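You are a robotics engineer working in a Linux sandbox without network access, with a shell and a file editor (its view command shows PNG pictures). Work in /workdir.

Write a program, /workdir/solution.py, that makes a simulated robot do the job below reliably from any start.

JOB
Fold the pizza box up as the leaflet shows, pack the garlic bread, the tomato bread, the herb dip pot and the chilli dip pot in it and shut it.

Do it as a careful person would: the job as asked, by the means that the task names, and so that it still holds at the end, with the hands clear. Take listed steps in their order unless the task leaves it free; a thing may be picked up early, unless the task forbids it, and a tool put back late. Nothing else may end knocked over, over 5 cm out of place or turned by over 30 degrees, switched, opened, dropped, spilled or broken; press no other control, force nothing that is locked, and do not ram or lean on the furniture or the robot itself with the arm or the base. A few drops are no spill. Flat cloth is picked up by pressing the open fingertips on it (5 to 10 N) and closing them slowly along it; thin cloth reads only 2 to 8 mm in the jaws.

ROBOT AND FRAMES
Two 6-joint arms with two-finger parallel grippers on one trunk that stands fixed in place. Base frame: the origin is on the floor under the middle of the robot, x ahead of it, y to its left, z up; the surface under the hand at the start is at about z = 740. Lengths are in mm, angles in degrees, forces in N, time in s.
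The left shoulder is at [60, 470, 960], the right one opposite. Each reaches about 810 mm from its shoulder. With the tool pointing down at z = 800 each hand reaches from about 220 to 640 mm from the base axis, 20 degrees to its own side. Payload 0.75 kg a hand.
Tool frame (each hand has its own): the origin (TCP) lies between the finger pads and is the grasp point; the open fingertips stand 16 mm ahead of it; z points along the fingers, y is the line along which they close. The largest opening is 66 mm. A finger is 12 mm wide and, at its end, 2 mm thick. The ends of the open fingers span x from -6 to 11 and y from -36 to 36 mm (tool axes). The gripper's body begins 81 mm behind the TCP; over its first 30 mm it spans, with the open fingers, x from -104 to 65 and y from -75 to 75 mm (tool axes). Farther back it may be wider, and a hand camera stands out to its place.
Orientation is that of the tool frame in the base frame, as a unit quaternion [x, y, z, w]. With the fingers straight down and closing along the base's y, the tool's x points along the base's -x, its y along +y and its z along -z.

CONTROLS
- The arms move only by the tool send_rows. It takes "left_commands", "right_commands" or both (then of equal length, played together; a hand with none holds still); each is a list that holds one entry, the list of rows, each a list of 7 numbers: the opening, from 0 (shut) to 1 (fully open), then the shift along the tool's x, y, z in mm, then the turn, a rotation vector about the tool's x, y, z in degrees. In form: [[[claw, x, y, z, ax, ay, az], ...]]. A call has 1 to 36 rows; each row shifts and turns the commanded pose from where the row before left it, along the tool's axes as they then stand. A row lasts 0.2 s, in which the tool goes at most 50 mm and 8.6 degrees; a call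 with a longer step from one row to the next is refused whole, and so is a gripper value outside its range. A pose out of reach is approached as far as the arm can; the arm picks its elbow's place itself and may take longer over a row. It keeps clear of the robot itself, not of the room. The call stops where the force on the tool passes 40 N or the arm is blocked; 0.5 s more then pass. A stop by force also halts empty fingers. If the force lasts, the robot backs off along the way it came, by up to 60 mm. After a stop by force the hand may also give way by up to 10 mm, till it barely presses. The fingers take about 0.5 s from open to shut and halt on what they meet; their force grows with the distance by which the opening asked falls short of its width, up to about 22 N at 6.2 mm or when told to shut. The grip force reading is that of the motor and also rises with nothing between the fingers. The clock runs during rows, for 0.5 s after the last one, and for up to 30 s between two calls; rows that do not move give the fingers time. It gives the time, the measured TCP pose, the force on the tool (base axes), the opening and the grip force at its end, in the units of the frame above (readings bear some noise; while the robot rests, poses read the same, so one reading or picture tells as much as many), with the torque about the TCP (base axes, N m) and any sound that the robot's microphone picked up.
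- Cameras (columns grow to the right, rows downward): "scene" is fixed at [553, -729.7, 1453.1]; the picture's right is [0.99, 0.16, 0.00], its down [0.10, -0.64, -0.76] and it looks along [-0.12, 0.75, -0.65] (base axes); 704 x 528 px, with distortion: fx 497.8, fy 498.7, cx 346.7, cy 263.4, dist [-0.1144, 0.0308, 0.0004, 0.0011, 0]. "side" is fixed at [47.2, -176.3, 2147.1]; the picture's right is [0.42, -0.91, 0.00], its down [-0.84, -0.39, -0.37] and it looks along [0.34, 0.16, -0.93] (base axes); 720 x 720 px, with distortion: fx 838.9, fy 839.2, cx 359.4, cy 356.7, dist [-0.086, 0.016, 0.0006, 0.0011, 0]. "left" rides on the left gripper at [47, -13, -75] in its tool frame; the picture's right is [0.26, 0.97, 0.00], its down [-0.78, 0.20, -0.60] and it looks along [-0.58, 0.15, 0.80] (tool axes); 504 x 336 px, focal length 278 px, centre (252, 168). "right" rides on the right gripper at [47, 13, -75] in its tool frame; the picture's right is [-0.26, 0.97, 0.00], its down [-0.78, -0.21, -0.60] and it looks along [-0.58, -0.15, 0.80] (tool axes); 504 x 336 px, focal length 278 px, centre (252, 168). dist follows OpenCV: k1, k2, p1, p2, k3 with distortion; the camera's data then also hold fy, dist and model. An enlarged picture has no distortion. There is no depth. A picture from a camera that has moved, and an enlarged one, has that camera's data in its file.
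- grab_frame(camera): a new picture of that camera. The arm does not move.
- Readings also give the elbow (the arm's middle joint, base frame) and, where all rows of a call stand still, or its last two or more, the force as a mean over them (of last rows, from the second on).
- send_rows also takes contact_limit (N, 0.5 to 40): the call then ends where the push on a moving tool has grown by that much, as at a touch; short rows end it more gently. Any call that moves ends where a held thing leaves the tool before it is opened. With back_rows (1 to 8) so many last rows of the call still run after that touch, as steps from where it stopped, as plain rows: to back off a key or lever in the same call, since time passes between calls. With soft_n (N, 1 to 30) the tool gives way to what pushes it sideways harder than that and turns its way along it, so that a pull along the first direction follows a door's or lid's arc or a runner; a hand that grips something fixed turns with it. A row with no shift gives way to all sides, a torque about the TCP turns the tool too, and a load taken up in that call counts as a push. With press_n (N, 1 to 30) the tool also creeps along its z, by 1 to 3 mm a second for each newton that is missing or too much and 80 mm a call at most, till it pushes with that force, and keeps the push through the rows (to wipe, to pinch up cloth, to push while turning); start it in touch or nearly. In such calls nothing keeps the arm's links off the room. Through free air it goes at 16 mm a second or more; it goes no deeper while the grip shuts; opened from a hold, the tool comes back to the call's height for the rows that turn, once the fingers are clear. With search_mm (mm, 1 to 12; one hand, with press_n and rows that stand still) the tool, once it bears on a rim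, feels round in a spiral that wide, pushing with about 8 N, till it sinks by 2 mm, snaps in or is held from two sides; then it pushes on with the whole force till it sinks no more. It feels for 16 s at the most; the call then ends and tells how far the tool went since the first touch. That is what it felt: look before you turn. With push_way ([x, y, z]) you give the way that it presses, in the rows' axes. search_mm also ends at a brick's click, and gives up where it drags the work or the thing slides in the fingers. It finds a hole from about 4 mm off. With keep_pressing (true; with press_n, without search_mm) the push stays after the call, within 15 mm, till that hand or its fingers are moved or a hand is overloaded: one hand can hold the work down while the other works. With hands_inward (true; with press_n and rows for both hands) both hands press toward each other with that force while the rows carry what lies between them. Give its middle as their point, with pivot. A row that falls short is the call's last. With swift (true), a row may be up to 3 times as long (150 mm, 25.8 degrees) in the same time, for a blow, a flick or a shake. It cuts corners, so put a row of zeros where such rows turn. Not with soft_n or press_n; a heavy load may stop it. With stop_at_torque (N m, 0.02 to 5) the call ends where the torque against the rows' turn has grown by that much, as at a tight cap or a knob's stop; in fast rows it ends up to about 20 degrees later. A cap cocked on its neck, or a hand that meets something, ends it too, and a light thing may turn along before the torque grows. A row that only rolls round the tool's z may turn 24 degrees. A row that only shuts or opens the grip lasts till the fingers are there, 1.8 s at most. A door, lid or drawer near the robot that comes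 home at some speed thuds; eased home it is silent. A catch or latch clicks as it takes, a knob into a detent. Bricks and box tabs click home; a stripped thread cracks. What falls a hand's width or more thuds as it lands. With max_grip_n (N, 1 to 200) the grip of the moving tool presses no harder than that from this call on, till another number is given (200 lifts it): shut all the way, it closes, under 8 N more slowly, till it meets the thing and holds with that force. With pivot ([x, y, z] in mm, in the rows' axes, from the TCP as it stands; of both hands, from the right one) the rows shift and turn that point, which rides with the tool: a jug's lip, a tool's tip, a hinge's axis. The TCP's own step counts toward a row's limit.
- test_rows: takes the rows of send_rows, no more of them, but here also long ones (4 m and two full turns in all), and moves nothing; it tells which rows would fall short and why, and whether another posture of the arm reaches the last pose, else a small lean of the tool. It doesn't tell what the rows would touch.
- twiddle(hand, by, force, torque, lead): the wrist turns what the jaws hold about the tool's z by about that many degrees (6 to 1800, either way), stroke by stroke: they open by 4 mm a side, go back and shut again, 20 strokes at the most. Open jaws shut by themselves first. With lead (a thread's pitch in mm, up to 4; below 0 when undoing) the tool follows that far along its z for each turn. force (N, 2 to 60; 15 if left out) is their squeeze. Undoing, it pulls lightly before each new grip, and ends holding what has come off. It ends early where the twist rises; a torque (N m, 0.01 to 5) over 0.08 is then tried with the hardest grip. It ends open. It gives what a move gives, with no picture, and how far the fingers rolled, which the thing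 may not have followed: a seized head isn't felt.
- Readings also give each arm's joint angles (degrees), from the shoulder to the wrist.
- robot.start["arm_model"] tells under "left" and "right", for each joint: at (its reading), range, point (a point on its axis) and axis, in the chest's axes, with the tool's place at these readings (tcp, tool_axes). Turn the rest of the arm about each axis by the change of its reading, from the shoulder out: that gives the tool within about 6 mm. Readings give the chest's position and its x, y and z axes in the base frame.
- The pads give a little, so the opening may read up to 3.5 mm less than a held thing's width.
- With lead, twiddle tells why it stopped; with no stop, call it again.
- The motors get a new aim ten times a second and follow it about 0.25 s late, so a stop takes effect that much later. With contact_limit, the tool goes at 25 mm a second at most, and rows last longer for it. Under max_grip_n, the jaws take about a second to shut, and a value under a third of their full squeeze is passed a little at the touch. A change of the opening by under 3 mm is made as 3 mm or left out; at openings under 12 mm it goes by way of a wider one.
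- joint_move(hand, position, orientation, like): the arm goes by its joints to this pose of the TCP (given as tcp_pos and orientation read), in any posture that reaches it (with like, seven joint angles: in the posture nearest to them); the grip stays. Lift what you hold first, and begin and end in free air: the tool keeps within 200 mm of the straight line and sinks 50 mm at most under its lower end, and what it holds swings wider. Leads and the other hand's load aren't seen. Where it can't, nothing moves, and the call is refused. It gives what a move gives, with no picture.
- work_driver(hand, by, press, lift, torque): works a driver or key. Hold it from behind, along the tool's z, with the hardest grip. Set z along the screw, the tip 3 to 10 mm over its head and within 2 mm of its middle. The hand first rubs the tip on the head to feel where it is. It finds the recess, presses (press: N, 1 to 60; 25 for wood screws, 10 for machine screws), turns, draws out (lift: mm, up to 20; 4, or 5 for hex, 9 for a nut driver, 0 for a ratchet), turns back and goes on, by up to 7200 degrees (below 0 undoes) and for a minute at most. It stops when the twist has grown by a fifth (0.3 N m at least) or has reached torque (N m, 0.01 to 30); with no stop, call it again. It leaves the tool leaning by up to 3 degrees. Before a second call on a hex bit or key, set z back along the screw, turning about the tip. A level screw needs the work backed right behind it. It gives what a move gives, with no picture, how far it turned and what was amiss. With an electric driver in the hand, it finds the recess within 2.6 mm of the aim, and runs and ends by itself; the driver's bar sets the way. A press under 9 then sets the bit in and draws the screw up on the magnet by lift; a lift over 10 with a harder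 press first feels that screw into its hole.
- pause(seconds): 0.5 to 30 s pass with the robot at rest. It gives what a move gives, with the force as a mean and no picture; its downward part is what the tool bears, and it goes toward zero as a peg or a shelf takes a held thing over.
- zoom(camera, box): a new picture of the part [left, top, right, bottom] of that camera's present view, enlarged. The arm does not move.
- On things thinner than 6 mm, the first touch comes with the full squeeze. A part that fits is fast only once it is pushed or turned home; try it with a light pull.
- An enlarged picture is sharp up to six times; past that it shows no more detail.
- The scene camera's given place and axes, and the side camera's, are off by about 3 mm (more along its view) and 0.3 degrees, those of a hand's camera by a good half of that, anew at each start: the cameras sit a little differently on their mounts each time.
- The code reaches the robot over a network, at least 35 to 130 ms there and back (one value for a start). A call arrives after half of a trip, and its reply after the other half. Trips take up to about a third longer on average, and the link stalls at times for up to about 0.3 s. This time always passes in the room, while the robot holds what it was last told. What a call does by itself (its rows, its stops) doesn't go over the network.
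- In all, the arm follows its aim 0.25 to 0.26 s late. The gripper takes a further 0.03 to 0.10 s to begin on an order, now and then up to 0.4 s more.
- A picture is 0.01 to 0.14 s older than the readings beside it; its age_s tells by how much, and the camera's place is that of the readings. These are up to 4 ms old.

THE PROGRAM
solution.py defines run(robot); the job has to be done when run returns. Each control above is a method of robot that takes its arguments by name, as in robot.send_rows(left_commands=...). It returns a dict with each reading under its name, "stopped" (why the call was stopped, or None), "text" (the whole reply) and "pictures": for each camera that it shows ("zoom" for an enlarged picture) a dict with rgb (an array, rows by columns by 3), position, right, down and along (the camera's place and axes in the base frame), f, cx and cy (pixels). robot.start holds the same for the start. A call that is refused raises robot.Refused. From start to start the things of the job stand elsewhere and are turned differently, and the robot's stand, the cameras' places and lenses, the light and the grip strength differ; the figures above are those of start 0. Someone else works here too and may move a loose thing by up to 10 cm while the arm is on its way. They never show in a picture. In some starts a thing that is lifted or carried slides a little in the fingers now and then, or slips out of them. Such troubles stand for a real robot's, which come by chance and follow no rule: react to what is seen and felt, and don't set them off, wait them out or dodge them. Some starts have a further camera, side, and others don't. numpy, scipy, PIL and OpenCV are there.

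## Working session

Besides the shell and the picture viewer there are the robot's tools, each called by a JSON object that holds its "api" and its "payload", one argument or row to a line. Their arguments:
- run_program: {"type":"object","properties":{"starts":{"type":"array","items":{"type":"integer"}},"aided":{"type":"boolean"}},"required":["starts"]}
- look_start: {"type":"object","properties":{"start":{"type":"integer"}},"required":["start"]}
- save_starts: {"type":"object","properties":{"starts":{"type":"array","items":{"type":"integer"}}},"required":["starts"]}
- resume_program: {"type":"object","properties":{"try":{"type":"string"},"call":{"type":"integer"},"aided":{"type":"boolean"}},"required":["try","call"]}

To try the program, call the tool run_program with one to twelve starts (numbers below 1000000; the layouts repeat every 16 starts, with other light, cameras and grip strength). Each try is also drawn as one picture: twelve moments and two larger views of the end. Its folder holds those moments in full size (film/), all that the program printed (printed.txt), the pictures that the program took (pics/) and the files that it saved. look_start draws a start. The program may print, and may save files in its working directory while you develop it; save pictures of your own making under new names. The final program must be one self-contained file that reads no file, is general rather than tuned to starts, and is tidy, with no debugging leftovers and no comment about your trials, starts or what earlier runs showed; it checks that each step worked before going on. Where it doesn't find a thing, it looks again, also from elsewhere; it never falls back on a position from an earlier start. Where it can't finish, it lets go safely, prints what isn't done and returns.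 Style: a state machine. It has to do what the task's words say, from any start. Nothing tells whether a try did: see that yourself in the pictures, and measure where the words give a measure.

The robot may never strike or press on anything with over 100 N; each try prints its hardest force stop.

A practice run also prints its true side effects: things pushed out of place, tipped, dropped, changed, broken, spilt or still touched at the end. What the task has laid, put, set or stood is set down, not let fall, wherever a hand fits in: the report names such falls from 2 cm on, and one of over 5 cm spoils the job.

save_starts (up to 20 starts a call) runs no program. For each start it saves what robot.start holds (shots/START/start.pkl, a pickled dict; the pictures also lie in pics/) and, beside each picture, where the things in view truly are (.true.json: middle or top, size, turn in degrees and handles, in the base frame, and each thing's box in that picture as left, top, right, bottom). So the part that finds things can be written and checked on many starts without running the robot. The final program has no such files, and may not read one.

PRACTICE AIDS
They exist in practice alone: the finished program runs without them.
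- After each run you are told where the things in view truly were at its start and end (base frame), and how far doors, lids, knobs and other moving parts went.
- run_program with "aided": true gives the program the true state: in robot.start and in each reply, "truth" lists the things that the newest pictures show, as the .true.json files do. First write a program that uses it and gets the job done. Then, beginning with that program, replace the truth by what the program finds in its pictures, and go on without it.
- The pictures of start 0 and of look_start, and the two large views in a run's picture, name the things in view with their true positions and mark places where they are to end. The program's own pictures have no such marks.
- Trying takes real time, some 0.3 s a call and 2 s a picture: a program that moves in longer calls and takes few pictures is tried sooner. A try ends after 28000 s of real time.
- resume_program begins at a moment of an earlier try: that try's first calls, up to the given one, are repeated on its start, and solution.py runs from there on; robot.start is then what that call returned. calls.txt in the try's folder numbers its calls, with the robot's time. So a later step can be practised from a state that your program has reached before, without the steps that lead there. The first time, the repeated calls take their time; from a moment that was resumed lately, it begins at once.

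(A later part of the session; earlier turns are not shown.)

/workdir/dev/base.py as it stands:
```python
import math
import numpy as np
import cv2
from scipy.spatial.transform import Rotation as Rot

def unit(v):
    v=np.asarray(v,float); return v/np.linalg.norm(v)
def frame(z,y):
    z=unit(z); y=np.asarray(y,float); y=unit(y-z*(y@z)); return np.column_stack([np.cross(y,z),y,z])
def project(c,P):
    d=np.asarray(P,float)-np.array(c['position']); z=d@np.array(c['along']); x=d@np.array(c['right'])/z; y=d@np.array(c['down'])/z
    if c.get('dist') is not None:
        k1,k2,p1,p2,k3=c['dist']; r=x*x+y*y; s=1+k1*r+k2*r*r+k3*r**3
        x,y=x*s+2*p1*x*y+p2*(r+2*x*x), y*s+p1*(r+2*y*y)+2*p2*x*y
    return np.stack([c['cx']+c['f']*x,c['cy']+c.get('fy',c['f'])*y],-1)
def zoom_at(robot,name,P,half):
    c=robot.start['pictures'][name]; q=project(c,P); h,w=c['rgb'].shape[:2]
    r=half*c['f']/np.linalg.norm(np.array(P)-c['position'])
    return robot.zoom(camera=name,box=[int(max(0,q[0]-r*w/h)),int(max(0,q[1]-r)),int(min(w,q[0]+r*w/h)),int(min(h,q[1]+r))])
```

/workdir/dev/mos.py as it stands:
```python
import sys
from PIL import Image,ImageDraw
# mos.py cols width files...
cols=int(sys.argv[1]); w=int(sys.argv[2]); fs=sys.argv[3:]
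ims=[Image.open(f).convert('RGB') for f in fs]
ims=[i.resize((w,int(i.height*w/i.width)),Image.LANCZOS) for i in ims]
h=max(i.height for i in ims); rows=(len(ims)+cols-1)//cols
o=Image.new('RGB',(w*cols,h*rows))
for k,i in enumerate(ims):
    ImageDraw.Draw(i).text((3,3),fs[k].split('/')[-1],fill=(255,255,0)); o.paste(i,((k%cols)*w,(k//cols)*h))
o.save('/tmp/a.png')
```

View /tmp/a.png

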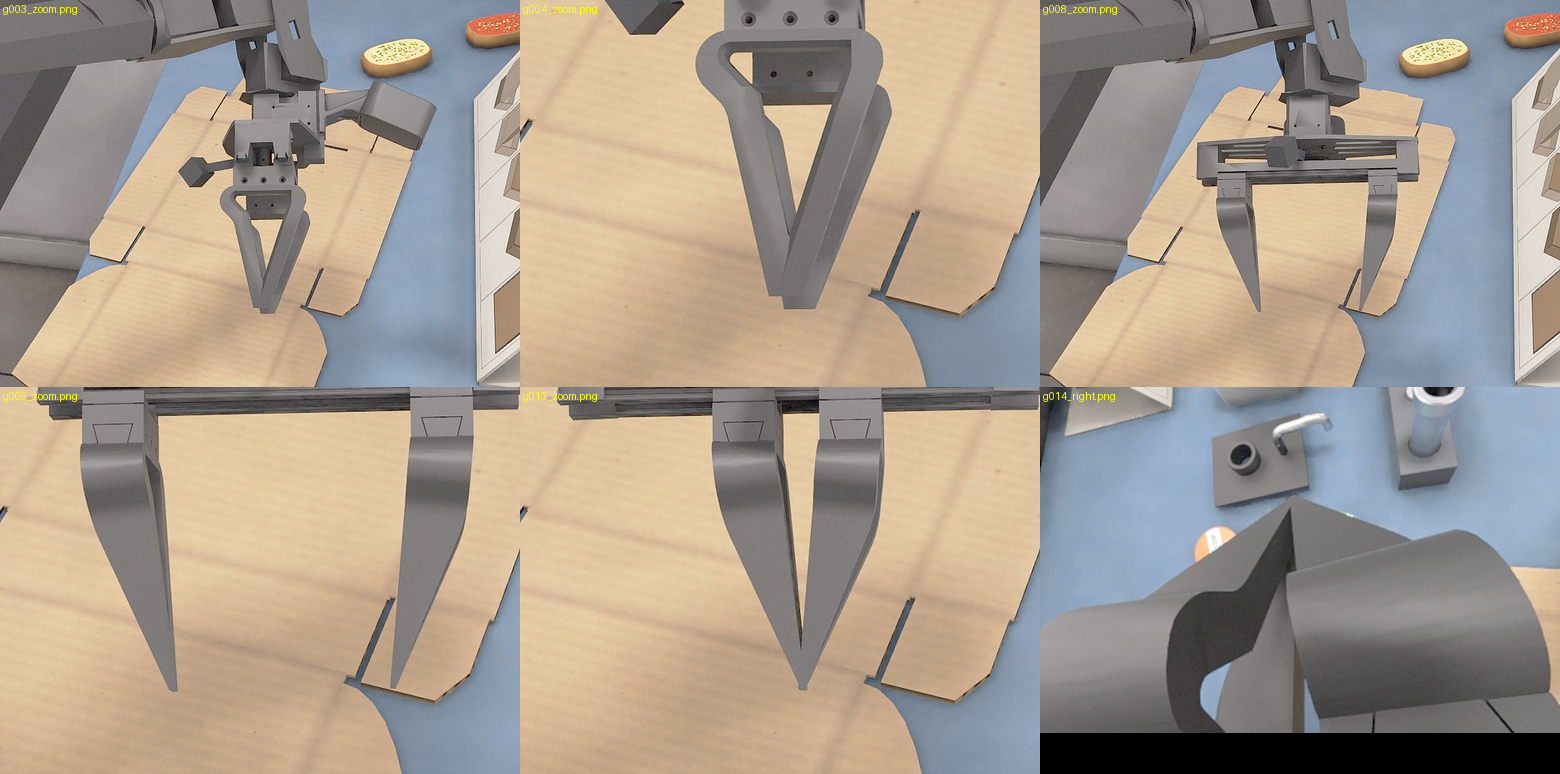

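```bash
cd /workdir; cat > dev/lib.py <<'E'
import math, pickle, os, json
import numpy as np
import cv2
from scipy.spatial.transform import Rotation as Rot
from base import *
np.set_printoptions(precision=1,suppress=True,linewidth=200)
def rot(axis,deg): return Rot.from_rotvec(unit(axis)*np.radians(deg)).as_matrix()
def rv(R): return np.degrees(Rot.from_matrix(R).as_rotvec())
class Rig:
    def __init__(s,robot,state=None):
        s.robot=robot; s.last=robot.start; s.n=0; s.cmd={}; s.grip={'left':1,'right':1}; s.log=[]
        for h in ('left','right'): s.cmd[h]=s.read(h)
        if state:
            st=pickle.load(open(f'/workdir/runs/{state[0]}/state_{state[1]}.pkl','rb')); s.__dict__.update(st)
        else: s.start={k:v for k,v in robot.start.items()}; s.mem={}
    def save(s):
        pickle.dump({k:v for k,v in s.__dict__.items() if k not in('robot','last')},open(f'state_{s.n}.pkl','wb')); print('SAVED at call',s.n)
    def call(s,name,**kw):
        s.n+=1
        r=getattr(s.robot,name)(**kw)
        if 'left_tcp_pos' in r: s.last=r
        if r.get('stopped'): print('  stopped:',r['stopped'])
        for l in r['text'].split('\n'):
            if 'sound' in l.lower() or 'heard' in l.lower(): print('  ',l)
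        return r
    def read(s,h): return np.array(s.last[h+'_tcp_pos']),Rot.from_quat(s.last[h+'_orientation']).as_matrix()
    def force(s,h): return np.array(s.last[h+'_contact_force'])
    def jm(s,h,p,R,like=None):
        kw={} if like is None else {'like':list(map(float,like))}
        r=s.call('joint_move',hand=h,position=[float(x) for x in p],orientation=Rot.from_matrix(R).as_quat().tolist(),**kw)
        s.cmd[h]=(np.array(p,float),R.copy()); return r
    def rows(s,h,way,step=40,turn=8):
        p,R=s.cmd[h]; out=[]
        for q,Q,g in way:
            q=np.array(q,float); w=rv(R.T@Q); n=max(1,int(np.ceil(max(np.linalg.norm(q-p)/step,np.linalg.norm(w)/turn)-1e-6)))
            g0=s.grip[h]; g=g0 if g is None else g
            d=(q-p)/n
            for i in range(n):
                out.append([float(g0+(g-g0)*(i+1)/n)]+(R.T@d).tolist()+(w/n).tolist()); R=R@Rot.from_rotvec(np.radians(w/n)).as_matrix()
            p,R=q,Q; s.grip[h]=g
        s.cmd[h]=(p,R); return out
    def go(s,h,way,step=40,turn=8,**kw):
        if isinstance(way,tuple): way=[way]
        rows=s.rows(h,way,step,turn)
        for i in range(0,len(rows),36):
            r=s.call('send_rows',**{h+'_commands':[rows[i:i+36]]},**kw)
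            if r['stopped']: break
        return r
    def shift(s,h,d,g=None,**kw):
        p,R=s.cmd[h]; return s.go(h,(p+np.array(d,float),R,g),**kw)
    def settle(s,h,p,R,n=2):
        for i in range(n):
            q,Q=s.read(h); c,C=s.cmd[h]
            s.go(h,(c+p-q,R@Q.T@C,None))
    def show(s,h,tag=''):
        p,R=s.read(h); c,C=s.cmd[h]
        print(f'[{s.n}] {tag} {h} t={s.last["time_s"]} read',p,'-cmd',p-c,rv(R@C.T),'F',s.force(h),'w',s.last[h+'_gripper_width'],s.last[h+'_finger_force'])
    def zoom(s,name,P,half):
        c=s.start['pictures'][name]; q=project(c,P); h,w=c['rgb'].shape[:2]
        r=half*c['f']/np.linalg.norm(np.array(P)-c['position'])
        return s.call('zoom',camera=name,box=[int(max(0,q[0]-r*w/h)),int(max(0,q[1]-r)),int(min(w,q[0]+r*w/h)),int(min(h,q[1]+r))])
    def truth(s,r=None):
        r=r or s.last; T={t['name']:t for t in r.get('truth',[])}
        b=T.get('pizza box')
        print('   truth:',(b['centre'],b['yaw'],b['tilt']) if b else None,{k[10:]:t['now'] for k,t in T.items() if 'now' in t and k.startswith('pizza')})
        return T
def box_frame(T):
    b=T['pizza box']; return np.array([b['centre'][0],b['centre'][1],740.]),rot([0,0,1],b['yaw']-180)
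E
cat > solution.py <<'E'
import sys; sys.path.insert(0,'/workdir/dev')
from lib import *
def run(robot):
    g=Rig(robot); T=g.truth(); O,B=box_frame(T)
    rng=np.random.default_rng(1)
    g.jm('right',[350,-480,1050],frame([0,0,-1],[0,1,0]))
    data=[]
    for h,c in (('left',[0,40,0]),('right',[0,-200,0])):
        for i in range(16):
            z=unit(np.array([0,-0.2 if h=='left' else 0.3,-1])+rng.uniform(-.6,.6,3)*[1,1,0])
            a=rng.uniform(-np.pi,np.pi)*0.7
            R=frame(z,[np.sin(a),np.cos(a),0])
            ca=R@np.array([-0.58,0.15 if h=='left' else -.15,0.80]); 
            if ca[2]>-0.6: continue
            cp=O+B@np.array(c)-(ca-R[:,0]*-0.2)*rng.uniform(200,300)
            p=cp-R@np.array([47,0,-75])
            if p[2]<820 or p[0]>560: continue
            try: g.jm(h,p,R)
            except robot.Refused as e: print('ref',e); continue
            g.show(h)
            r=g.call('grab_frame',camera=h)
            data.append((h,g.cmd[h],{k:v for k,v in g.last.items() if k!='pictures'},r['pictures'][h]))
        g.jm(h,[350,480 if h=='left' else -480,1050],frame([0,0,-1],[0,1,0]))
    print(r.keys(),r['text'])
    pickle.dump((T,robot.start['arm_model'],data),open('data.pkl','wb'))
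    h='left'; R=frame([0,0,-1],B[:,1])
    g.jm(h,O+[0,0,60],R); g.show(h)
    g.shift(h,[0,0,-25],g=0); g.show(h)
    for i in range(14):
        g.shift(h,[0,0,-2.5]); g.show(h)
    for i in range(8):
        g.shift(h,[0,0,4]); g.show(h)
    r=g.shift(h,[0,0,-40],step=3,contact_limit=5); g.show(h); print(r['text'])
    g.shift(h,[0,0,0]); g.show(h)
    g.shift(h,[0,0,30]); g.show(h)
E
```

```text
(no output)
```

{"api": "run_program", "payload": {
  "starts": [0],
  "aided": true
}}

```text
start 0: the program ran to its end; ended at 67 s after 71 calls; force stops 0; side effects: none; picture: runs/004_start0/film.png
truly, at the start (base frame, mm): pizza box middle [421.0, 93.0, 741.0], turned 170.0 degrees; garlic bread middle [545.0, 350.0, 750.0], turned -57.0 degrees; pizza box inside top [421.0, 91.0, 743.0], turned 170.0 degrees; tomato bread middle [670.0, 433.0, 750.0], turned -63.0 degrees; herb dip pot middle [491.0, -306.0, 751.0], turned -114.0 degrees; chilli dip pot middle [623.0, -308.0, 751.0], turned -76.0 degrees; pizza box right front ear middle [328.0, 233.0, 741.0], turned to -0.0 degrees (shut 90.0, open 0.0); pizza box front wall middle [441.0, 212.0, 741.0], turned to -0.0 degrees (shut 90.0, open 0.0); pizza box wall top middle [446.0, 239.0, 741.0], turned to -0.0 degrees (shut 90.0, open 0.0); pizza box inner wall middle [450.0, 265.0, 741.0], turned to 0.0 degrees (shut 90.0, open 0.0); pizza box right side middle [307.0, 112.0, 741.0], turned to 0.0 degrees (shut 90.0, open 0.0); pizza box lid middle [382.0, -140.0, 741.0], turned to 0.0 degrees (shut 90.0, open 0.0); pizza box right lid wing middle [277.0, -126.0, 741.0], turned to 0.0 degrees (shut 90.0, open 0.0); pizza box back wall middle [401.0, -26.0, 741.0], turned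 to -0.0 degrees (shut 90.0, open 0.0); pizza box right back ear middle [287.0, -7.0, 741.0], turned to 0.0 degrees (shut 90.0, open 0.0); pizza box lid flap middle [364.0, -250.0, 741.0], turned to 0.0 degrees (shut 90.0, open 0.0)
truly, at the end (base frame, mm): pizza box middle [423.0, 91.0, 741.0], turned 171.0 degrees; garlic bread middle [545.0, 350.0, 750.0], turned -57.0 degrees; pizza box inside top [423.0, 89.0, 743.0], turned 171.0 degrees; tomato bread middle [670.0, 433.0, 750.0], turned -63.0 degrees; herb dip pot middle [491.0, -306.0, 751.0], turned -114.0 degrees; chilli dip pot middle [623.0, -308.0, 751.0], turned -76.0 degrees; pizza box right side middle [309.0, 109.0, 742.0], turned to 0.0 degrees (shut 90.0, open 0.0); pizza box front wall middle [443.0, 210.0, 742.0], turned to 0.1 degrees (shut 90.0, open 0.0); pizza box left side middle [537.0, 72.0, 742.0], turned to 0.0 degrees (shut 90.0, open 0.0); pizza box back wall middle [403.0, -29.0, 741.0], turned to -0.0 degrees (shut 90.0, open 0.0); pizza box wall top middle [447.0, 237.0, 742.0], turned to -0.0 degrees (shut 90.0, open 0.0); pizza box right front ear middle [329.0, 230.0, 742.0], turned to 0.0 degrees (shut 90.0, open 0.0); pizza box inner wall middle [451.0, 263.0, 742.0], turned to -0.0 degrees (shut 90.0, open 0.0); pizza box right back ear middle [289.0, -9.0, 742.0], turned to 0.0 degrees (shut 90.0, open 0.0); pizza box left front ear middle [557.0, 192.0, 742.0], turned to 0.0 degrees (shut 90.0, open 0.0); pizza box left back ear middle [517.0, -47.0, 742.0], turned to 0.0 degrees (shut 90.0, open 0.0)
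truly, parts that move: pizza box right front ear turns from 90 (shut) to 0 (open) degrees: -0 at the start, -0 to -0 on the way, 0 at the end; pizza box front wall turns from 90 (shut) to 0 (open) degrees: -0 at the start, -0 to 0.1 on the way, 0.1 at the end; pizza box wall top turns from 90 (shut) to 0 (open) degrees: -0 at the start, -0 to -0 on the way, -0 at the end; pizza box inner wall turns from 90 (shut) to 0 (open) degrees: 0 at the start, 0 to 0 on the way, -0 at the end; pizza box right side turns from 90 (shut) to 0 (open) degrees: 0 at the start, 0 to 0 on the way, 0 at the end; pizza box lid turns from 90 (shut) to 0 (open) degrees: 0 at the start, 0 to 0 on the way, 0 at the end; pizza box right lid wing turns from 90 (shut) to 0 (open) degrees: 0 at the start, 0 to 0 on the way, 0 at the end; pizza box back wall turns from 90 (shut) to 0 (open) degrees: -0 at the start, -0 to -0 on the way, -0 at the end
F [-8.5  9.9 25.5] w 0.0 18.0
[60]  left t=58.2 read [422.5  92.2 757.8] -cmd [ 1.5 -0.8 17.8] [-0.2 -0.2 -0.2] F [-9.2 11.3 26.7] w 0.0 17.6
[61]  left t=59.0 read [422.5  92.1 757.8] -cmd [ 1.5 -0.9 13.8] [-0.2 -0.2 -0.2] F [-6.2  7.3 23.6] w 0.0 17.7
[62]  left t=59.8 read [422.5  92.1 757.9] -cmd [ 1.5 -0.9  9.9] [-0.2 -0.2 -0.2] F [-3.   4.4 20.4] w 0.0 17.2
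[63]  left t=60.6 read [422.5  92.1 757.9] -cmd [ 1.5 -0.9  5.9] [-0.2 -0.2 -0.2] F [-1.   1.9 16.4] w 0.0 17.7
[64]  left t=61.4 read [422.4  92.1 758. ] -cmd [ 1.4 -0.9  2. ] [-0.2 -0.2 -0.2] F [ 3.  -3.5 10.9] w 0.0 17.8
[65]  left t=62.1 read [422.3  92.1 758.1] -cmd [ 1.3 -0.9 -1.9] [-0.2 -0.2 -0.2] F [ 4.2 -3.9  7.6] w 0.0 16.8
[66]  left t=62.9 read [421.8  92.7 757.8] -cmd [ 0.8 -0.3 -6.2] [-0.1 -0.1 -0.2] F [ 5.3 -6.3  3.7] w 0.0 17.0
[67]  left t=63.7 read [420.1  94.4 758.2] -cmd [-0.9  1.4 -9.8] [ 0.4  0.3 -0.2] F [ 5.4 -5.9  1.7] w 0.0 16.8
[68]  left t=64.5 read [418.2  96.4 758. ] -cmd [ -2.8   3.4 -14. ] [ 0.9  0.8 -0.2] F [ 5.  -3.8  0.8] w 0.0 17.5
  stopped: stopped in row 4 (left hand): the force on the tool changed by as much as was asked; the commanded pose now lies on the row's line, as far along as the tool got
[69]  left t=65.9 read [417.7  96.9 758. ] -cmd [-3.3  3.9 26. ] [ 1.   0.9 -0.2] F [ 0.9 -0.4  0. ] w 0.0 17.0
time_s: 65.9
left_tcp_pos: [417.7, 96.9, 758.0]
left_orientation: [0.089, 0.996, 0.008, -0.009]
left_contact_force: [0.9, -0.4, 0.0]
left_wrist_torque: [-0.03, -0.03, -0.01]
left_gripper_width: 0.0
left_finger_force: 17.0
left_joint angles: [46.2, 48.8, 0.0, 72.4, 0.1, 60.3, 35.9]
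left_elbow: [242.8, 279.1, 1113.0]
right_tcp_pos: [349.9, -479.3, 1043.5]
right_orientation: [0.0, 1.0, 0.001, -0.009]
right_contact_force: [2.4, -0.2, 1.3]
right_wrist_torque: [0.01, 0.12, 0.02]
right_gripper_width: 66.1
right_finger_force: 0.1
right_joint angles: [-1.9, -12.3, 0.0, 106.6, 0.0, 86.8, -2.0]
right_elbow: [54.0, -470.1, 1266.0]
left joints allow a turn about the tool's z of: [210.0, -140.0]
chest position: [-0.1, 0.1, 960.1]
chest axes: [[1.0, 0.0, 0.0], [0.0, 1.0, 0.0], [0.0, 0.0, 1.0]]
stopped in row 4 (left hand): the force on the tool changed by as much as was asked; the commanded pose now lies on the row's line, as far along as the tool got
[70]  left t=66.7 read [417.7  96.9 757.9] -cmd [-3.3  3.9 25.9] [ 1.   0.9 -0.2] F [ 3.8 -3.7 -0.2] w 0.0 17.4
[71]  left t=67.4 read [414.6  99.9 777.1] -cmd [-6.4  6.9 15.1] [ 1.8  1.7 -0.2] F [ 2.8 -3.3 -3.1] w 0.0 16.9
```

```bash
cd /workdir; cat runs/004*/printed.txt | cut -c1-220 | head -70
```

```text
   truth: ([421.0, 93.0, 741.0], 170.0, 0) {'right front ear': -0.0, 'front wall': -0.0, 'wall top': -0.0, 'inner wall': 0.0, 'right side': 0.0, 'lid': 0.0, 'right lid wing': 0.0, 'back wall': -0.0, 'right back ear': 0.0
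[2]  left t=4.0 read [407.2 151.3 852.4] -cmd [-2.3  6.1 -7.8] [0.8 1.1 0.6] F [-4.4  4.9  0.1] w 66.1 0.1
[4]  left t=6.0 read [397.9 100.4 815.7] -cmd [-1.7  7.2 -8.5] [ 1.2  1.1 -0.4] F [-4.3  6.7  0. ] w 66.1 0.1
[6]  left t=7.4 read [429.9 116.9 831.6] -cmd [ -3.5   3.8 -19.3] [ 1.5  1.4 -0.6] F [ 6.3 -5.6 -1.7] w 66.1 0.0
[8]  left t=9.1 read [410.1  71.6 900. ] -cmd [-0.3  3.5 -9.3] [0.9 1.1 0.7] F [-7.8  7.5 -0.7] w 66.1 0.0
[10]  left t=11.2 read [391.8 163.7 813.3] -cmd [ -2.    5.2 -15. ] [1.4 1.5 0.8] F [ 3.7 -4.  -2.2] w 66.1 0.2
[12]  left t=12.7 read [344.8 171.4 873.9] -cmd [ -3.3   0.3 -11.7] [ 1.4  1.  -1.2] F [ 4.3 -4.  -1.8] w 66.1 0.0
[14]  left t=13.9 read [361.2 155.3 859.1] -cmd [-2.7 -0.2 -3.3] [ 0.5  0.1 -0.8] F [0.8 0.3 2.1] w 66.1 0.0
[16]  left t=15.7 read [416.4 148.2 832.6] -cmd [-8.5  1.7 -8.3] [ 1.1  1.  -0.9] F [-4.1  2.2  1.7] w 66.1 0.1
[19]  right t=20.0 read [ 324.8 -197.3  846.3] -cmd [ 0.3 -1.9 -1.8] [-0.1  0.3 -0.6] F [0.4 0.9 2.3] w 66.1 0.1
[21]  right t=22.8 read [ 328.9 -120.5  835.9] -cmd [-6.  -4.9 -7.9] [-1.   0.8 -0.3] F [-3.  -3.6  1.9] w 66.1 0.0
[23]  right t=25.8 read [ 320.  -176.6  867.1] -cmd [ -2.9  -7.5 -14.3] [-1.7  1.3 -0.4] F [ 0.1 -0.6 -3.8] w 66.1 0.0
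[25]  right t=28.2 read [418.3 -72.4 828.1] -cmd [ -4.9  -2.7 -10.2] [-1.   0.8  0.5] F [-7.7 -7.   0.6] w 66.1 0.1
[27]  right t=29.7 read [351.6 -63.8 809.5] -cmd [ -3.5  -3.4 -19.7] [-1.7  1.5 -0.5] F [ 5.5  8.8 -2.1] w 66.1 0.0
[29]  right t=31.4 read [350.3 -67.8 846.2] -cmd [ -4.1  -1.9 -17.1] [-1.9  1.2  0.4] F [ 4.2  6.  -1.8] w 66.1 0.1
[31]  right t=33.5 read [ 329.6 -119.6  831.3] -cmd [ -4.   -1.7 -12.8] [-1.2  1.1 -0.1] F [ 1.7  3.6 -1.5] w 66.1 0.1
ref it found no way there; nothing moved
[34]  right t=35.0 read [ 343.  -108.6  863.1] -cmd [ -5.8  -5.9 -18.8] [-2.1  1.7  0.7] F [ 0.3  0.5 -2.4] w 66.1 0.1
[36]  right t=36.2 read [ 348.6 -102.   849.1] -cmd [-3.4 -4.  -8.4] [-0.6  0.8 -0.8] F [-4.5 -5.1  0.7] w 66.1 0.1
[38]  right t=38.3 read [429.2 -95.1 872.2] -cmd [ -6.9  -4.4 -24.5] [-2.1  2.2  0.6] F [ 0.   0.2 -2.3] w 66.1 0.0
[40]  right t=40.1 read [344.  -97.  858.4] -cmd [ -1.6  -3.5 -14.2] [-1.7  1.1 -0.2] F [ 2.9  3.6 -0.5] w 66.1 0.0
[42]  right t=41.9 read [ 399.5 -127.   869.7] -cmd [-5.8 -3.7 -9. ] [-1.2  0.8 -0. ] F [-5.1 -2.5  1.1] w 66.1 0.0
dict_keys(['stopped', 'text', 'taken', 'truth', 'pictures']) taken
[45]  left t=45.7 read [415.8  99.1 790.8] -cmd [-5.2  6.1 -9.2] [ 1.3  1.2 -0.2] F [-5.3  4.6  0.5] w 66.1 0.1
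[46]  left t=47.1 read [418.8  95.7 769.3] -cmd [-2.2  2.7 -5.7] [ 0.3  0.4 -0.1] F [-0.2 -1.4  1.6] w 0.0 17.4
[47]  left t=47.9 read [418.4  96.2 767. ] -cmd [-2.6  3.2 -5.5] [ 0.5  0.6 -0.1] F [-1.4  1.5  0.9] w 0.0 17.0
[48]  left t=48.7 read [417.8  96.8 763.8] -cmd [-3.2  3.8 -6.2] [ 0.6  0.7 -0.2] F [-1.2  2.   1.9] w 0.0 16.7
[49]  left t=49.5 read [418.4  96.4 761.3] -cmd [-2.6  3.4 -6.2] [ 0.6  0.6 -0.2] F [-1.3  0.3  1.3] w 0.0 16.6
[50]  left t=50.3 read [417.4  97.4 757.9] -cmd [-3.6  4.4 -7.1] [ 0.9  0.8 -0.2] F [-3.6  4.   3.5] w 0.0 17.0
[51]  left t=51.1 read [417.8  97.  757.8] -cmd [-3.2  4.  -4.7] [ 0.8  0.7 -0.2] F [-2.1  2.8  5.5] w 0.0 17.6
[52]  left t=51.8 read [418.1  96.7 757.9] -cmd [-2.9  3.7 -2.1] [ 0.6  0.6 -0.2] F [-4.2  3.8  8.6] w 0.0 17.4
[53]  left t=52.6 read [418.3  96.5 757.8] -cmd [-2.7  3.5  0.3] [ 0.6  0.6 -0.2] F [-5.6  6.3 11.6] w 0.0 16.8
[54]  left t=53.5 read [418.7  96.2 757.8] -cmd [-2.3  3.2  2.8] [ 0.5  0.5 -0.2] F [-3.2  4.7 14.7] w 0.0 17.1
[55]  left t=54.3 read [419.2  95.7 757.7] -cmd [-1.8  2.7  5.2] [ 0.4  0.3 -0.2] F [-4.4  5.5 15.6] w 0.0 17.6
[56]  left t=55.1 read [419.6  95.3 757.7] -cmd [-1.4  2.3  7.7] [ 0.2  0.2 -0.2] F [-6.7  7.3 20.2] w 0.0 17.7
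[57]  left t=55.9 read [419.8  95.1 757.7] -cmd [-1.2  2.1 10.2] [ 0.2  0.2 -0.2] F [-8.9  9.1 21.2] w 0.0 17.4
[58]  left t=56.6 read [421.   94.  757.5] -cmd [ 0.   1.  12.5] [ 0.   0.1 -0.2] F [-8.8  9.1 24.4] w 0.0 17.1
[59]  left t=57.4 read [421.4  93.6 757.5] -cmd [ 0.4  0.6 15. ] [ 0.   0.  -0.2] F [-8.5  9.9 25.5] w 0.0 18.0
[60]  left t=58.2 read [422.5  92.2 757.8] -cmd [ 1.5 -0.8 17.8] [-0.2 -0.2 -0.2] F [-9.2 11.3 26.7] w 0.0 17.6
[61]  left t=59.0 read [422.5  92.1 757.8] -cmd [ 1.5 -0.9 13.8] [-0.2 -0.2 -0.2] F [-6.2  7.3 23.6] w 0.0 17.7
[62]  left t=59.8 read [422.5  92.1 757.9] -cmd [ 1.5 -0.9  9.9] [-0.2 -0.2 -0.2] F [-3.   4.4 20.4] w 0.0 17.2
[63]  left t=60.6 read [422.5  92.1 757.9] -cmd [ 1.5 -0.9  5.9] [-0.2 -0.2 -0.2] F [-1.   1.9 16.4] w 0.0 17.7
[64]  left t=61.4 read [422.4  92.1 758. ] -cmd [ 1.4 -0.9  2. ] [-0.2 -0.2 -0.2] F [ 3.  -3.5 10.9] w 0.0 17.8
[65]  left t=62.1 read [422.3  92.1 758.1] -cmd [ 1.3 -0.9 -1.9] [-0.2 -0.2 -0.2] F [ 4.2 -3.9  7.6] w 0.0 16.8
[66]  left t=62.9 read [421.8  92.7 757.8] -cmd [ 0.8 -0.3 -6.2] [-0.1 -0.1 -0.2] F [ 5.3 -6.3  3.7] w 0.0 17.0
[67]  left t=63.7 read [420.1  94.4 758.2] -cmd [-0.9  1.4 -9.8] [ 0.4  0.3 -0.2] F [ 5.4 -5.9  1.7] w 0.0 16.8
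[68]  left t=64.5 read [418.2  96.4 758. ] -cmd [ -2.8   3.4 -14. ] [ 0.9  0.8 -0.2] F [ 5.  -3.8  0.8] w 0.0 17.5
  stopped: stopped in row 4 (left hand): the force on the tool changed by as much as was asked; the commanded pose now lies on the row's line, as far along as the tool got
[69]  left t=65.9 read [417.7  96.9 758. ] -cmd [-3.3  3.9 26. ] [ 1.   0.9 -0.2] F [ 0.9 -0.4  0. ] w 0.0 17.0
time_s: 65.9
left_tcp_pos: [417.7, 96.9, 758.0]
left_orientation: [0.089, 0.996, 0.008, -0.009]
left_contact_force: [0.9, -0.4, 0.0]
left_wrist_torque: [-0.03, -0.03, -0.01]
left_gripper_width: 0.0
left_finger_force: 17.0
left_joint angles: [46.2, 48.8, 0.0, 72.4, 0.1, 60.3, 35.9]
left_elbow: [242.8, 279.1, 1113.0]
right_tcp_pos: [349.9, -479.3, 1043.5]
right_orientation: [0.0, 1.0, 0.001, -0.009]
right_contact_force: [2.4, -0.2, 1.3]
right_wrist_torque: [0.01, 0.12, 0.02]
right_gripper_width: 66.1
right_finger_force: 0.1
right_joint angles: [-1.9, -12.3, 0.0, 106.6, 0.0, 86.8, -2.0]
right_elbow: [54.0, -470.1, 1266.0]
left joints allow a turn about the tool's z of: [210.0, -140.0]
chest position: [-0.1, 0.1, 960.1]
chest axes: [[1.0, 0.0, 0.0], [0.0, 1.0, 0.0], [0.0, 0.0, 1.0]]
stopped in row 4 (left hand): the force on the tool changed by as much as was asked; the commanded pose now lies on the row's line, as far along as the tool got
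```

```bash
cd /workdir; cat > dev/kin.py <<'E'
import numpy as np
from base import *
SIGN={'left':np.array([-1,1,1,-1,1,-1.]),'right':np.ones(6)}
SHOULDER={'left':np.array([60,470,960.]),'right':np.array([60,-470,960.])}
LOW=np.radians([-175,-104,2,-175,-105,-175]); HIGH=np.radians([175,70,178,175,126,175])
TOOL=np.array([[0,0,1],[0,1,0],[-1,0,0.]])
def rx(a): c,s=math.cos(a),math.sin(a); return np.array([[1,0,0],[0,c,-s],[0,s,c]])
def ry(a): c,s=math.cos(a),math.sin(a); return np.array([[c,0,s],[0,1,0],[-s,0,c]])
def rz(a): c,s=math.cos(a),math.sin(a); return np.array([[c,-s,0],[s,c,0],[0,0,1]])
def joints(r,h): return np.radians(np.delete(np.array(r[h+'_joint angles'],float),2))*SIGN[h]
def chain(h,q):
    R1=rz(q[0]); R2=R1@ry(q[1]); R3=R2@ry(q[2]-np.pi/2); R4=R3@rx(q[3]); R5=R4@ry(q[4]); R6=R5@rx(q[5])
    s=SHOULDER[h]; e=s+R2@[60,0,300]; w=e+300*R3[:,0]; p=w+199.8*R6[:,0]
    return p,R6@TOOL,np.array([s,s,e,w,w,w]),np.array([R1[:,2],R2[:,1],R3[:,1],R4[:,0],R5[:,1],R6[:,0]]),(R2,R3,R4,R5,R6)
def fk(h,q): return chain(h,q)[:2]
def jac(h,q,at=None):
    p,R,pts,ax,_=chain(h,q)
    return np.vstack([np.cross(ax,(p if at is None else at)-pts).T,ax.T])
def ik(h,p,R,like):
    w=p-199.8*R[:,2]-SHOULDER[h]; r=math.hypot(w[0],w[1]); d=math.hypot(r,w[2]); L=math.hypot(60,300); off=math.atan2(60,300)
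    if d>L+299.9: return None
    az=math.atan2(w[1],w[0]); a=math.acos((L*L+d*d-300**2)/(2*L*d)); b=math.acos((L*L+300**2-d*d)/(2*L*300))
    q2=math.atan2(r,w[2])-a-off; q3=np.pi-b+off
    M=(rz(az)@ry(q2+q3-np.pi/2)).T@R@TOOL.T
    best=None
    for sg in (1,-1):
        q5=sg*math.acos(np.clip(M[0,0],-1,1)); q4=math.atan2(sg*M[1,0],-sg*M[2,0]); q6=math.atan2(sg*M[0,1],sg*M[0,2])
        q=np.array([az,q2,q3,q4,q5,q6])
        if best is None or np.abs(q-like).sum()<np.abs(best-like).sum(): best=q
    return best
E
cat > t2.py <<'E'
import sys; sys.path.insert(0,'dev')
from lib import *; from kin import *
np.set_printoptions(precision=2)
T,am,data=pickle.load(open('runs/004_start0/data.pkl','rb'))
for h,cmd,r,pic in data:
    q=joints(r,h); p,R=fk(h,q); Rr=Rot.from_quat(r[h+'_orientation']).as_matrix()
    qc=ik(h,*cmd,q); J=jac(h,q); J[:3]/=1000
    tau=J.T@np.r_[r[h+'_contact_force'],r[h+'_wrist_torque']]
    C=np.column_stack([pic['right'],pic['down'],pic['along']])
    print(h,p-r[h+'_tcp_pos'],rv(R@Rr.T),'q',np.degrees(q).round(),'dq',np.degrees(q-qc),'tau',tau)
print(Rr.T@(pic['position']-r[h+'_tcp_pos']),(Rr.T@C).round(4).tolist())
E
python3 t2.py; python3 dev/mos.py 4 400 $(ls runs/004_start0/pics/0*_{left,right}.png | grep -v 000_ | head -12)
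```

```text
left [ 0.27 -0.18 -0.27] [ 0.12 -0.08  0.04] q [-48.  41.  71.  13.  84.  61.] dq [ 0.4   0.52  0.9  -0.24 -0.03 -0.22] tau [ 0.35  0.68  1.95 -0.11  1.31 -0.04]
left [ 0.01 -0.39 -0.96] [-0.    0.03  0.06] q [-49.  49.  61.   3.  83. -36.] dq [0.32 0.73 0.76 0.11 0.13 0.61] tau [0.59 1.19 2.39 0.29 1.58 0.06]
left [ 0.18 -0.38 -0.61] [-0.02  0.03 -0.03] q [-36.  43.  71. -20.  72. -55.] dq [-0.06  2.23 -0.08  0.42  0.08  0.42] tau [ 0.04 -0.19 -2.12 -0.14 -1.63  0.09]
left [-0.05 -0.26 -0.71] [ 0.01  0.07 -0.02] q [-46.  58.  27.  -8. 111. -51.] dq [ 0.32  0.57  1.08 -0.29 -0.28 -0.35] tau [-0.4   1.03  1.97 -0.09  2.02 -0.07]
left [ 0.31 -0.58  0.24] [ 0.   -0.06 -0.06] q [-48.  32.  92.  13.  58.  50.] dq [ 0.31  2.01 -0.28 -0.25  0.34 -0.19] tau [-0.11  0.21 -1.46 -0.02 -1.07 -0.07]
left [ 0.03 -0.58 -0.32] [ 0.    0.11 -0.05] q [-42.  14. 110. -12.  48.   3.] dq [-0.41  1.81 -0.26  0.28  0.3   0.63] tau [ 0.04  0.24 -1.62  0.01 -1.08  0.11]
left [ 0.09 -0.22 -0.16] [ 0.06  0.05 -0.13] q [-39.  15. 115. -31.  32. -10.] dq [-0.32  0.39 -0.    0.46  0.18  0.31] tau [ 0.26 -0.92 -0.75  0.06 -0.18  0.08]
left [ 0.32 -0.23 -0.26] [-0.06  0.01 -0.05] q [-37.  22. 113. -41.  19. -83.] dq [-0.37  0.45  0.77  0.23  0.37  0.34] tau [-0.64 -0.19  1.27  0.16  0.72  0.1 ]
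right [-0.1   0.13 -0.29] [-0.09 -0.    0.14] q [ 53.   8. 131. -37.  22. -35.] dq [-0.21  0.26  0.06  0.19  0.02  0.09] tau [ 0.03 -0.97 -1.02 -0.01 -0.24  0.09]
right [-0.02  0.51 -0.39] [-0.05  0.06  0.09] q [ 52.  16. 128. -22.  -3. 117.] dq [ 0.43  0.44  0.89  5.61  0.2  -5.14] tau [ 0.1  -0.25  1.3  -0.04  0.44 -0.03]
right [ 0.39  0.2  -0.48] [-0.01 -0.05 -0.02] q [ 57.  14. 113. -22.  50. -41.] dq [-0.32  1.54  0.92  0.02 -0.29  0.16] tau [-0.22  1.45  1.08  0.13  0.07  0.05]
right [ 0.06  0.34 -0.2 ] [ 0.14 -0.09  0.03] q [41. 56. 48. 20. 90. 84.] dq [ 0.25  0.42  1.32 -0.28 -0.52 -0.39] tau [ 0.6   1.    2.42 -0.23  2.01 -0.05]
right [ 0.2  -0.07 -0.27] [-0.02  0.04  0.05] q [56. 55. 52. -3. 93. 35.] dq [-0.09  2.5  -0.46  0.44  0.23  0.29] tau [ 0.22 -0.62 -2.49  0.11 -2.19  0.11]
right [ 0.54  0.69 -0.44] [0.03 0.02 0.03] q [55. 30. 90. -3. 50. 95.] dq [ 0.27  2.2  -0.35 -0.04  0.31 -0.21] tau [ 0.07  0.11 -1.94  0.   -1.33 -0.01]
right [ 0.41  0.2  -0.3 ] [-0.11  0.02 -0.01] q [54. 30. 93. -5. 60. -8.] dq [ 0.2   1.75 -0.13  0.18  0.13  0.22] tau [ 0.31  0.06 -1.14  0.2  -0.9   0.07]
right [ 0.32  0.22 -0.18] [-0.04  0.01 -0.05] q [46. 28. 90. 15. 63. 28.] dq [ 0.12  1.91  0.71 -0.33  0.2  -0.31] tau [ 0.09  0.99  0.39 -0.14 -0.17 -0.07]
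right [ 0.07  0.06 -0.35] [-0.1   0.04  0.11] q [51. 40. 72.  1. 82. -3.] dq [-0.11  0.46  1.12  0.32 -0.47  0.42] tau [0.12 0.37 1.84 0.11 1.29 0.05]
right [ 0.47  0.44 -0.14] [ 0.14  0.01 -0.05] q [37. 40. 70. 25. 73. 97.] dq [ 0.15  2.16  0.91 -0.26  0.02 -0.39] tau [ 0.17  1.22  0.66 -0.21  0.02 -0.08]
right [0.32 0.73 0.06] [0.05 0.   0.09] q [ 53.  18. 111.   0.  26. 102.] dq [-0.02  1.77 -0.19 -0.35  0.37  0.38] tau [-0.09 -0.15 -1.45  0.03 -0.7   0.04]
right [0.5  0.48 0.05] [ 0.04 -0.05  0.02] q [ 35.  23. 102.  40.  43.  80.] dq [ 0.25  0.36  0.98 -0.59 -0.35  0.46] tau [ 0.79 -0.06  1.55 -0.08  0.95  0.06]
[ 46.94  13.19 -75.7 ] [[-0.2572, -0.7761, -0.5757], [0.9664, -0.2058, -0.1541], [0.0011, -0.5961, 0.803]]
```

View /tmp/a.png

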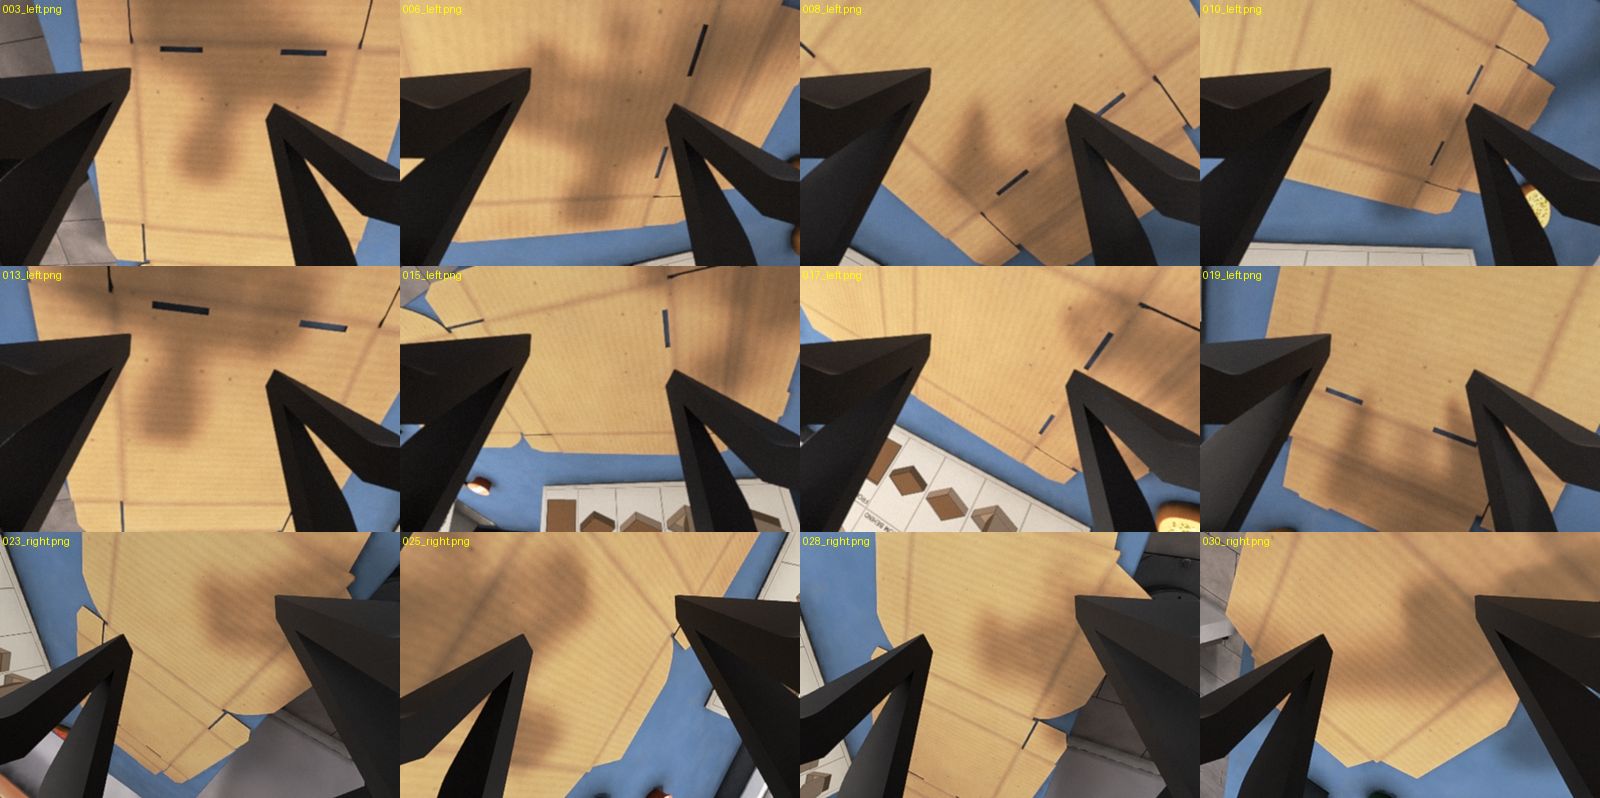

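```bash
cd /workdir; cat runs/004_start0/calls.txt | head -8; cat > solution.py <<'E'
import sys; sys.path.insert(0,'/workdir/dev')
from lib import *
from kin import *
def run(robot):
    g=Rig(robot); T=g.truth(); O,B=box_frame(T)
    rng=np.random.default_rng(2)
    g.jm('right',[350,-480,1050],frame([0,0,-1],[0,1,0]))
    data=[]
    for h,c in (('left',[0,60,0]),('right',[0,-200,0])):
        k=0
        while k<14:
            z=unit(np.array([0,-0.2 if h=='left' else 0.3,-1])+rng.uniform(-.8,.8,3)*[1,1,0])
            a=rng.uniform(-np.pi,np.pi)
            R=frame(z,[np.sin(a),np.cos(a),0])
            ca=R@unit([-0.5,0.15 if h=='left' else -.15,0.80]); 
            if ca[2]>-0.7: continue
            cp=O+B@np.array(c)-ca*rng.uniform(260,380)
            p=cp-R@np.array([47,0,-75])
            if p[2]<850 or p[0]>540 or (p-R[:,2]*120)[0]>540: continue
            q=ik(h,p,R,np.array([0,0,0,0,1,0.]))
            if q is None or np.any(q<LOW+.2) or np.any(q>HIGH-.2) or q[4]<0.3 or q[2]<0.6: continue
            sg=rng.choice([-1,1],6); d=np.radians([2,3,3,3,3,3])*sg
            try: g.jm(h,*fk(h,q-d),like=np.insert(np.degrees(q*SIGN[h]),2,0))
            except robot.Refused as e: print('ref',e); continue
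            k+=1
            for j,way in enumerate([[q],[q+d,q]]):
                g.go(h,[(*fk(h,x),None) for x in way],step=12,turn=3)
                r=g.call('grab_frame',camera=h)
                data.append((h,q,sg*(1-2*j),{k:v for k,v in g.last.items() if k!='pictures'},r['pictures'][h]))
        g.jm(h,[350,480 if h=='left' else -480,1050],frame([0,0,-1],[0,1,0]))
    pickle.dump((g.truth(robot.start),data),open('data.pkl','wb'))
E
```

```text
1 1.9 s joint_move
2 4.0 s joint_move
3 4.0 s grab_frame
4 6.0 s joint_move
5 6.1 s grab_frame
6 7.4 s joint_move
7 7.4 s grab_frame
8 9.1 s joint_move
```

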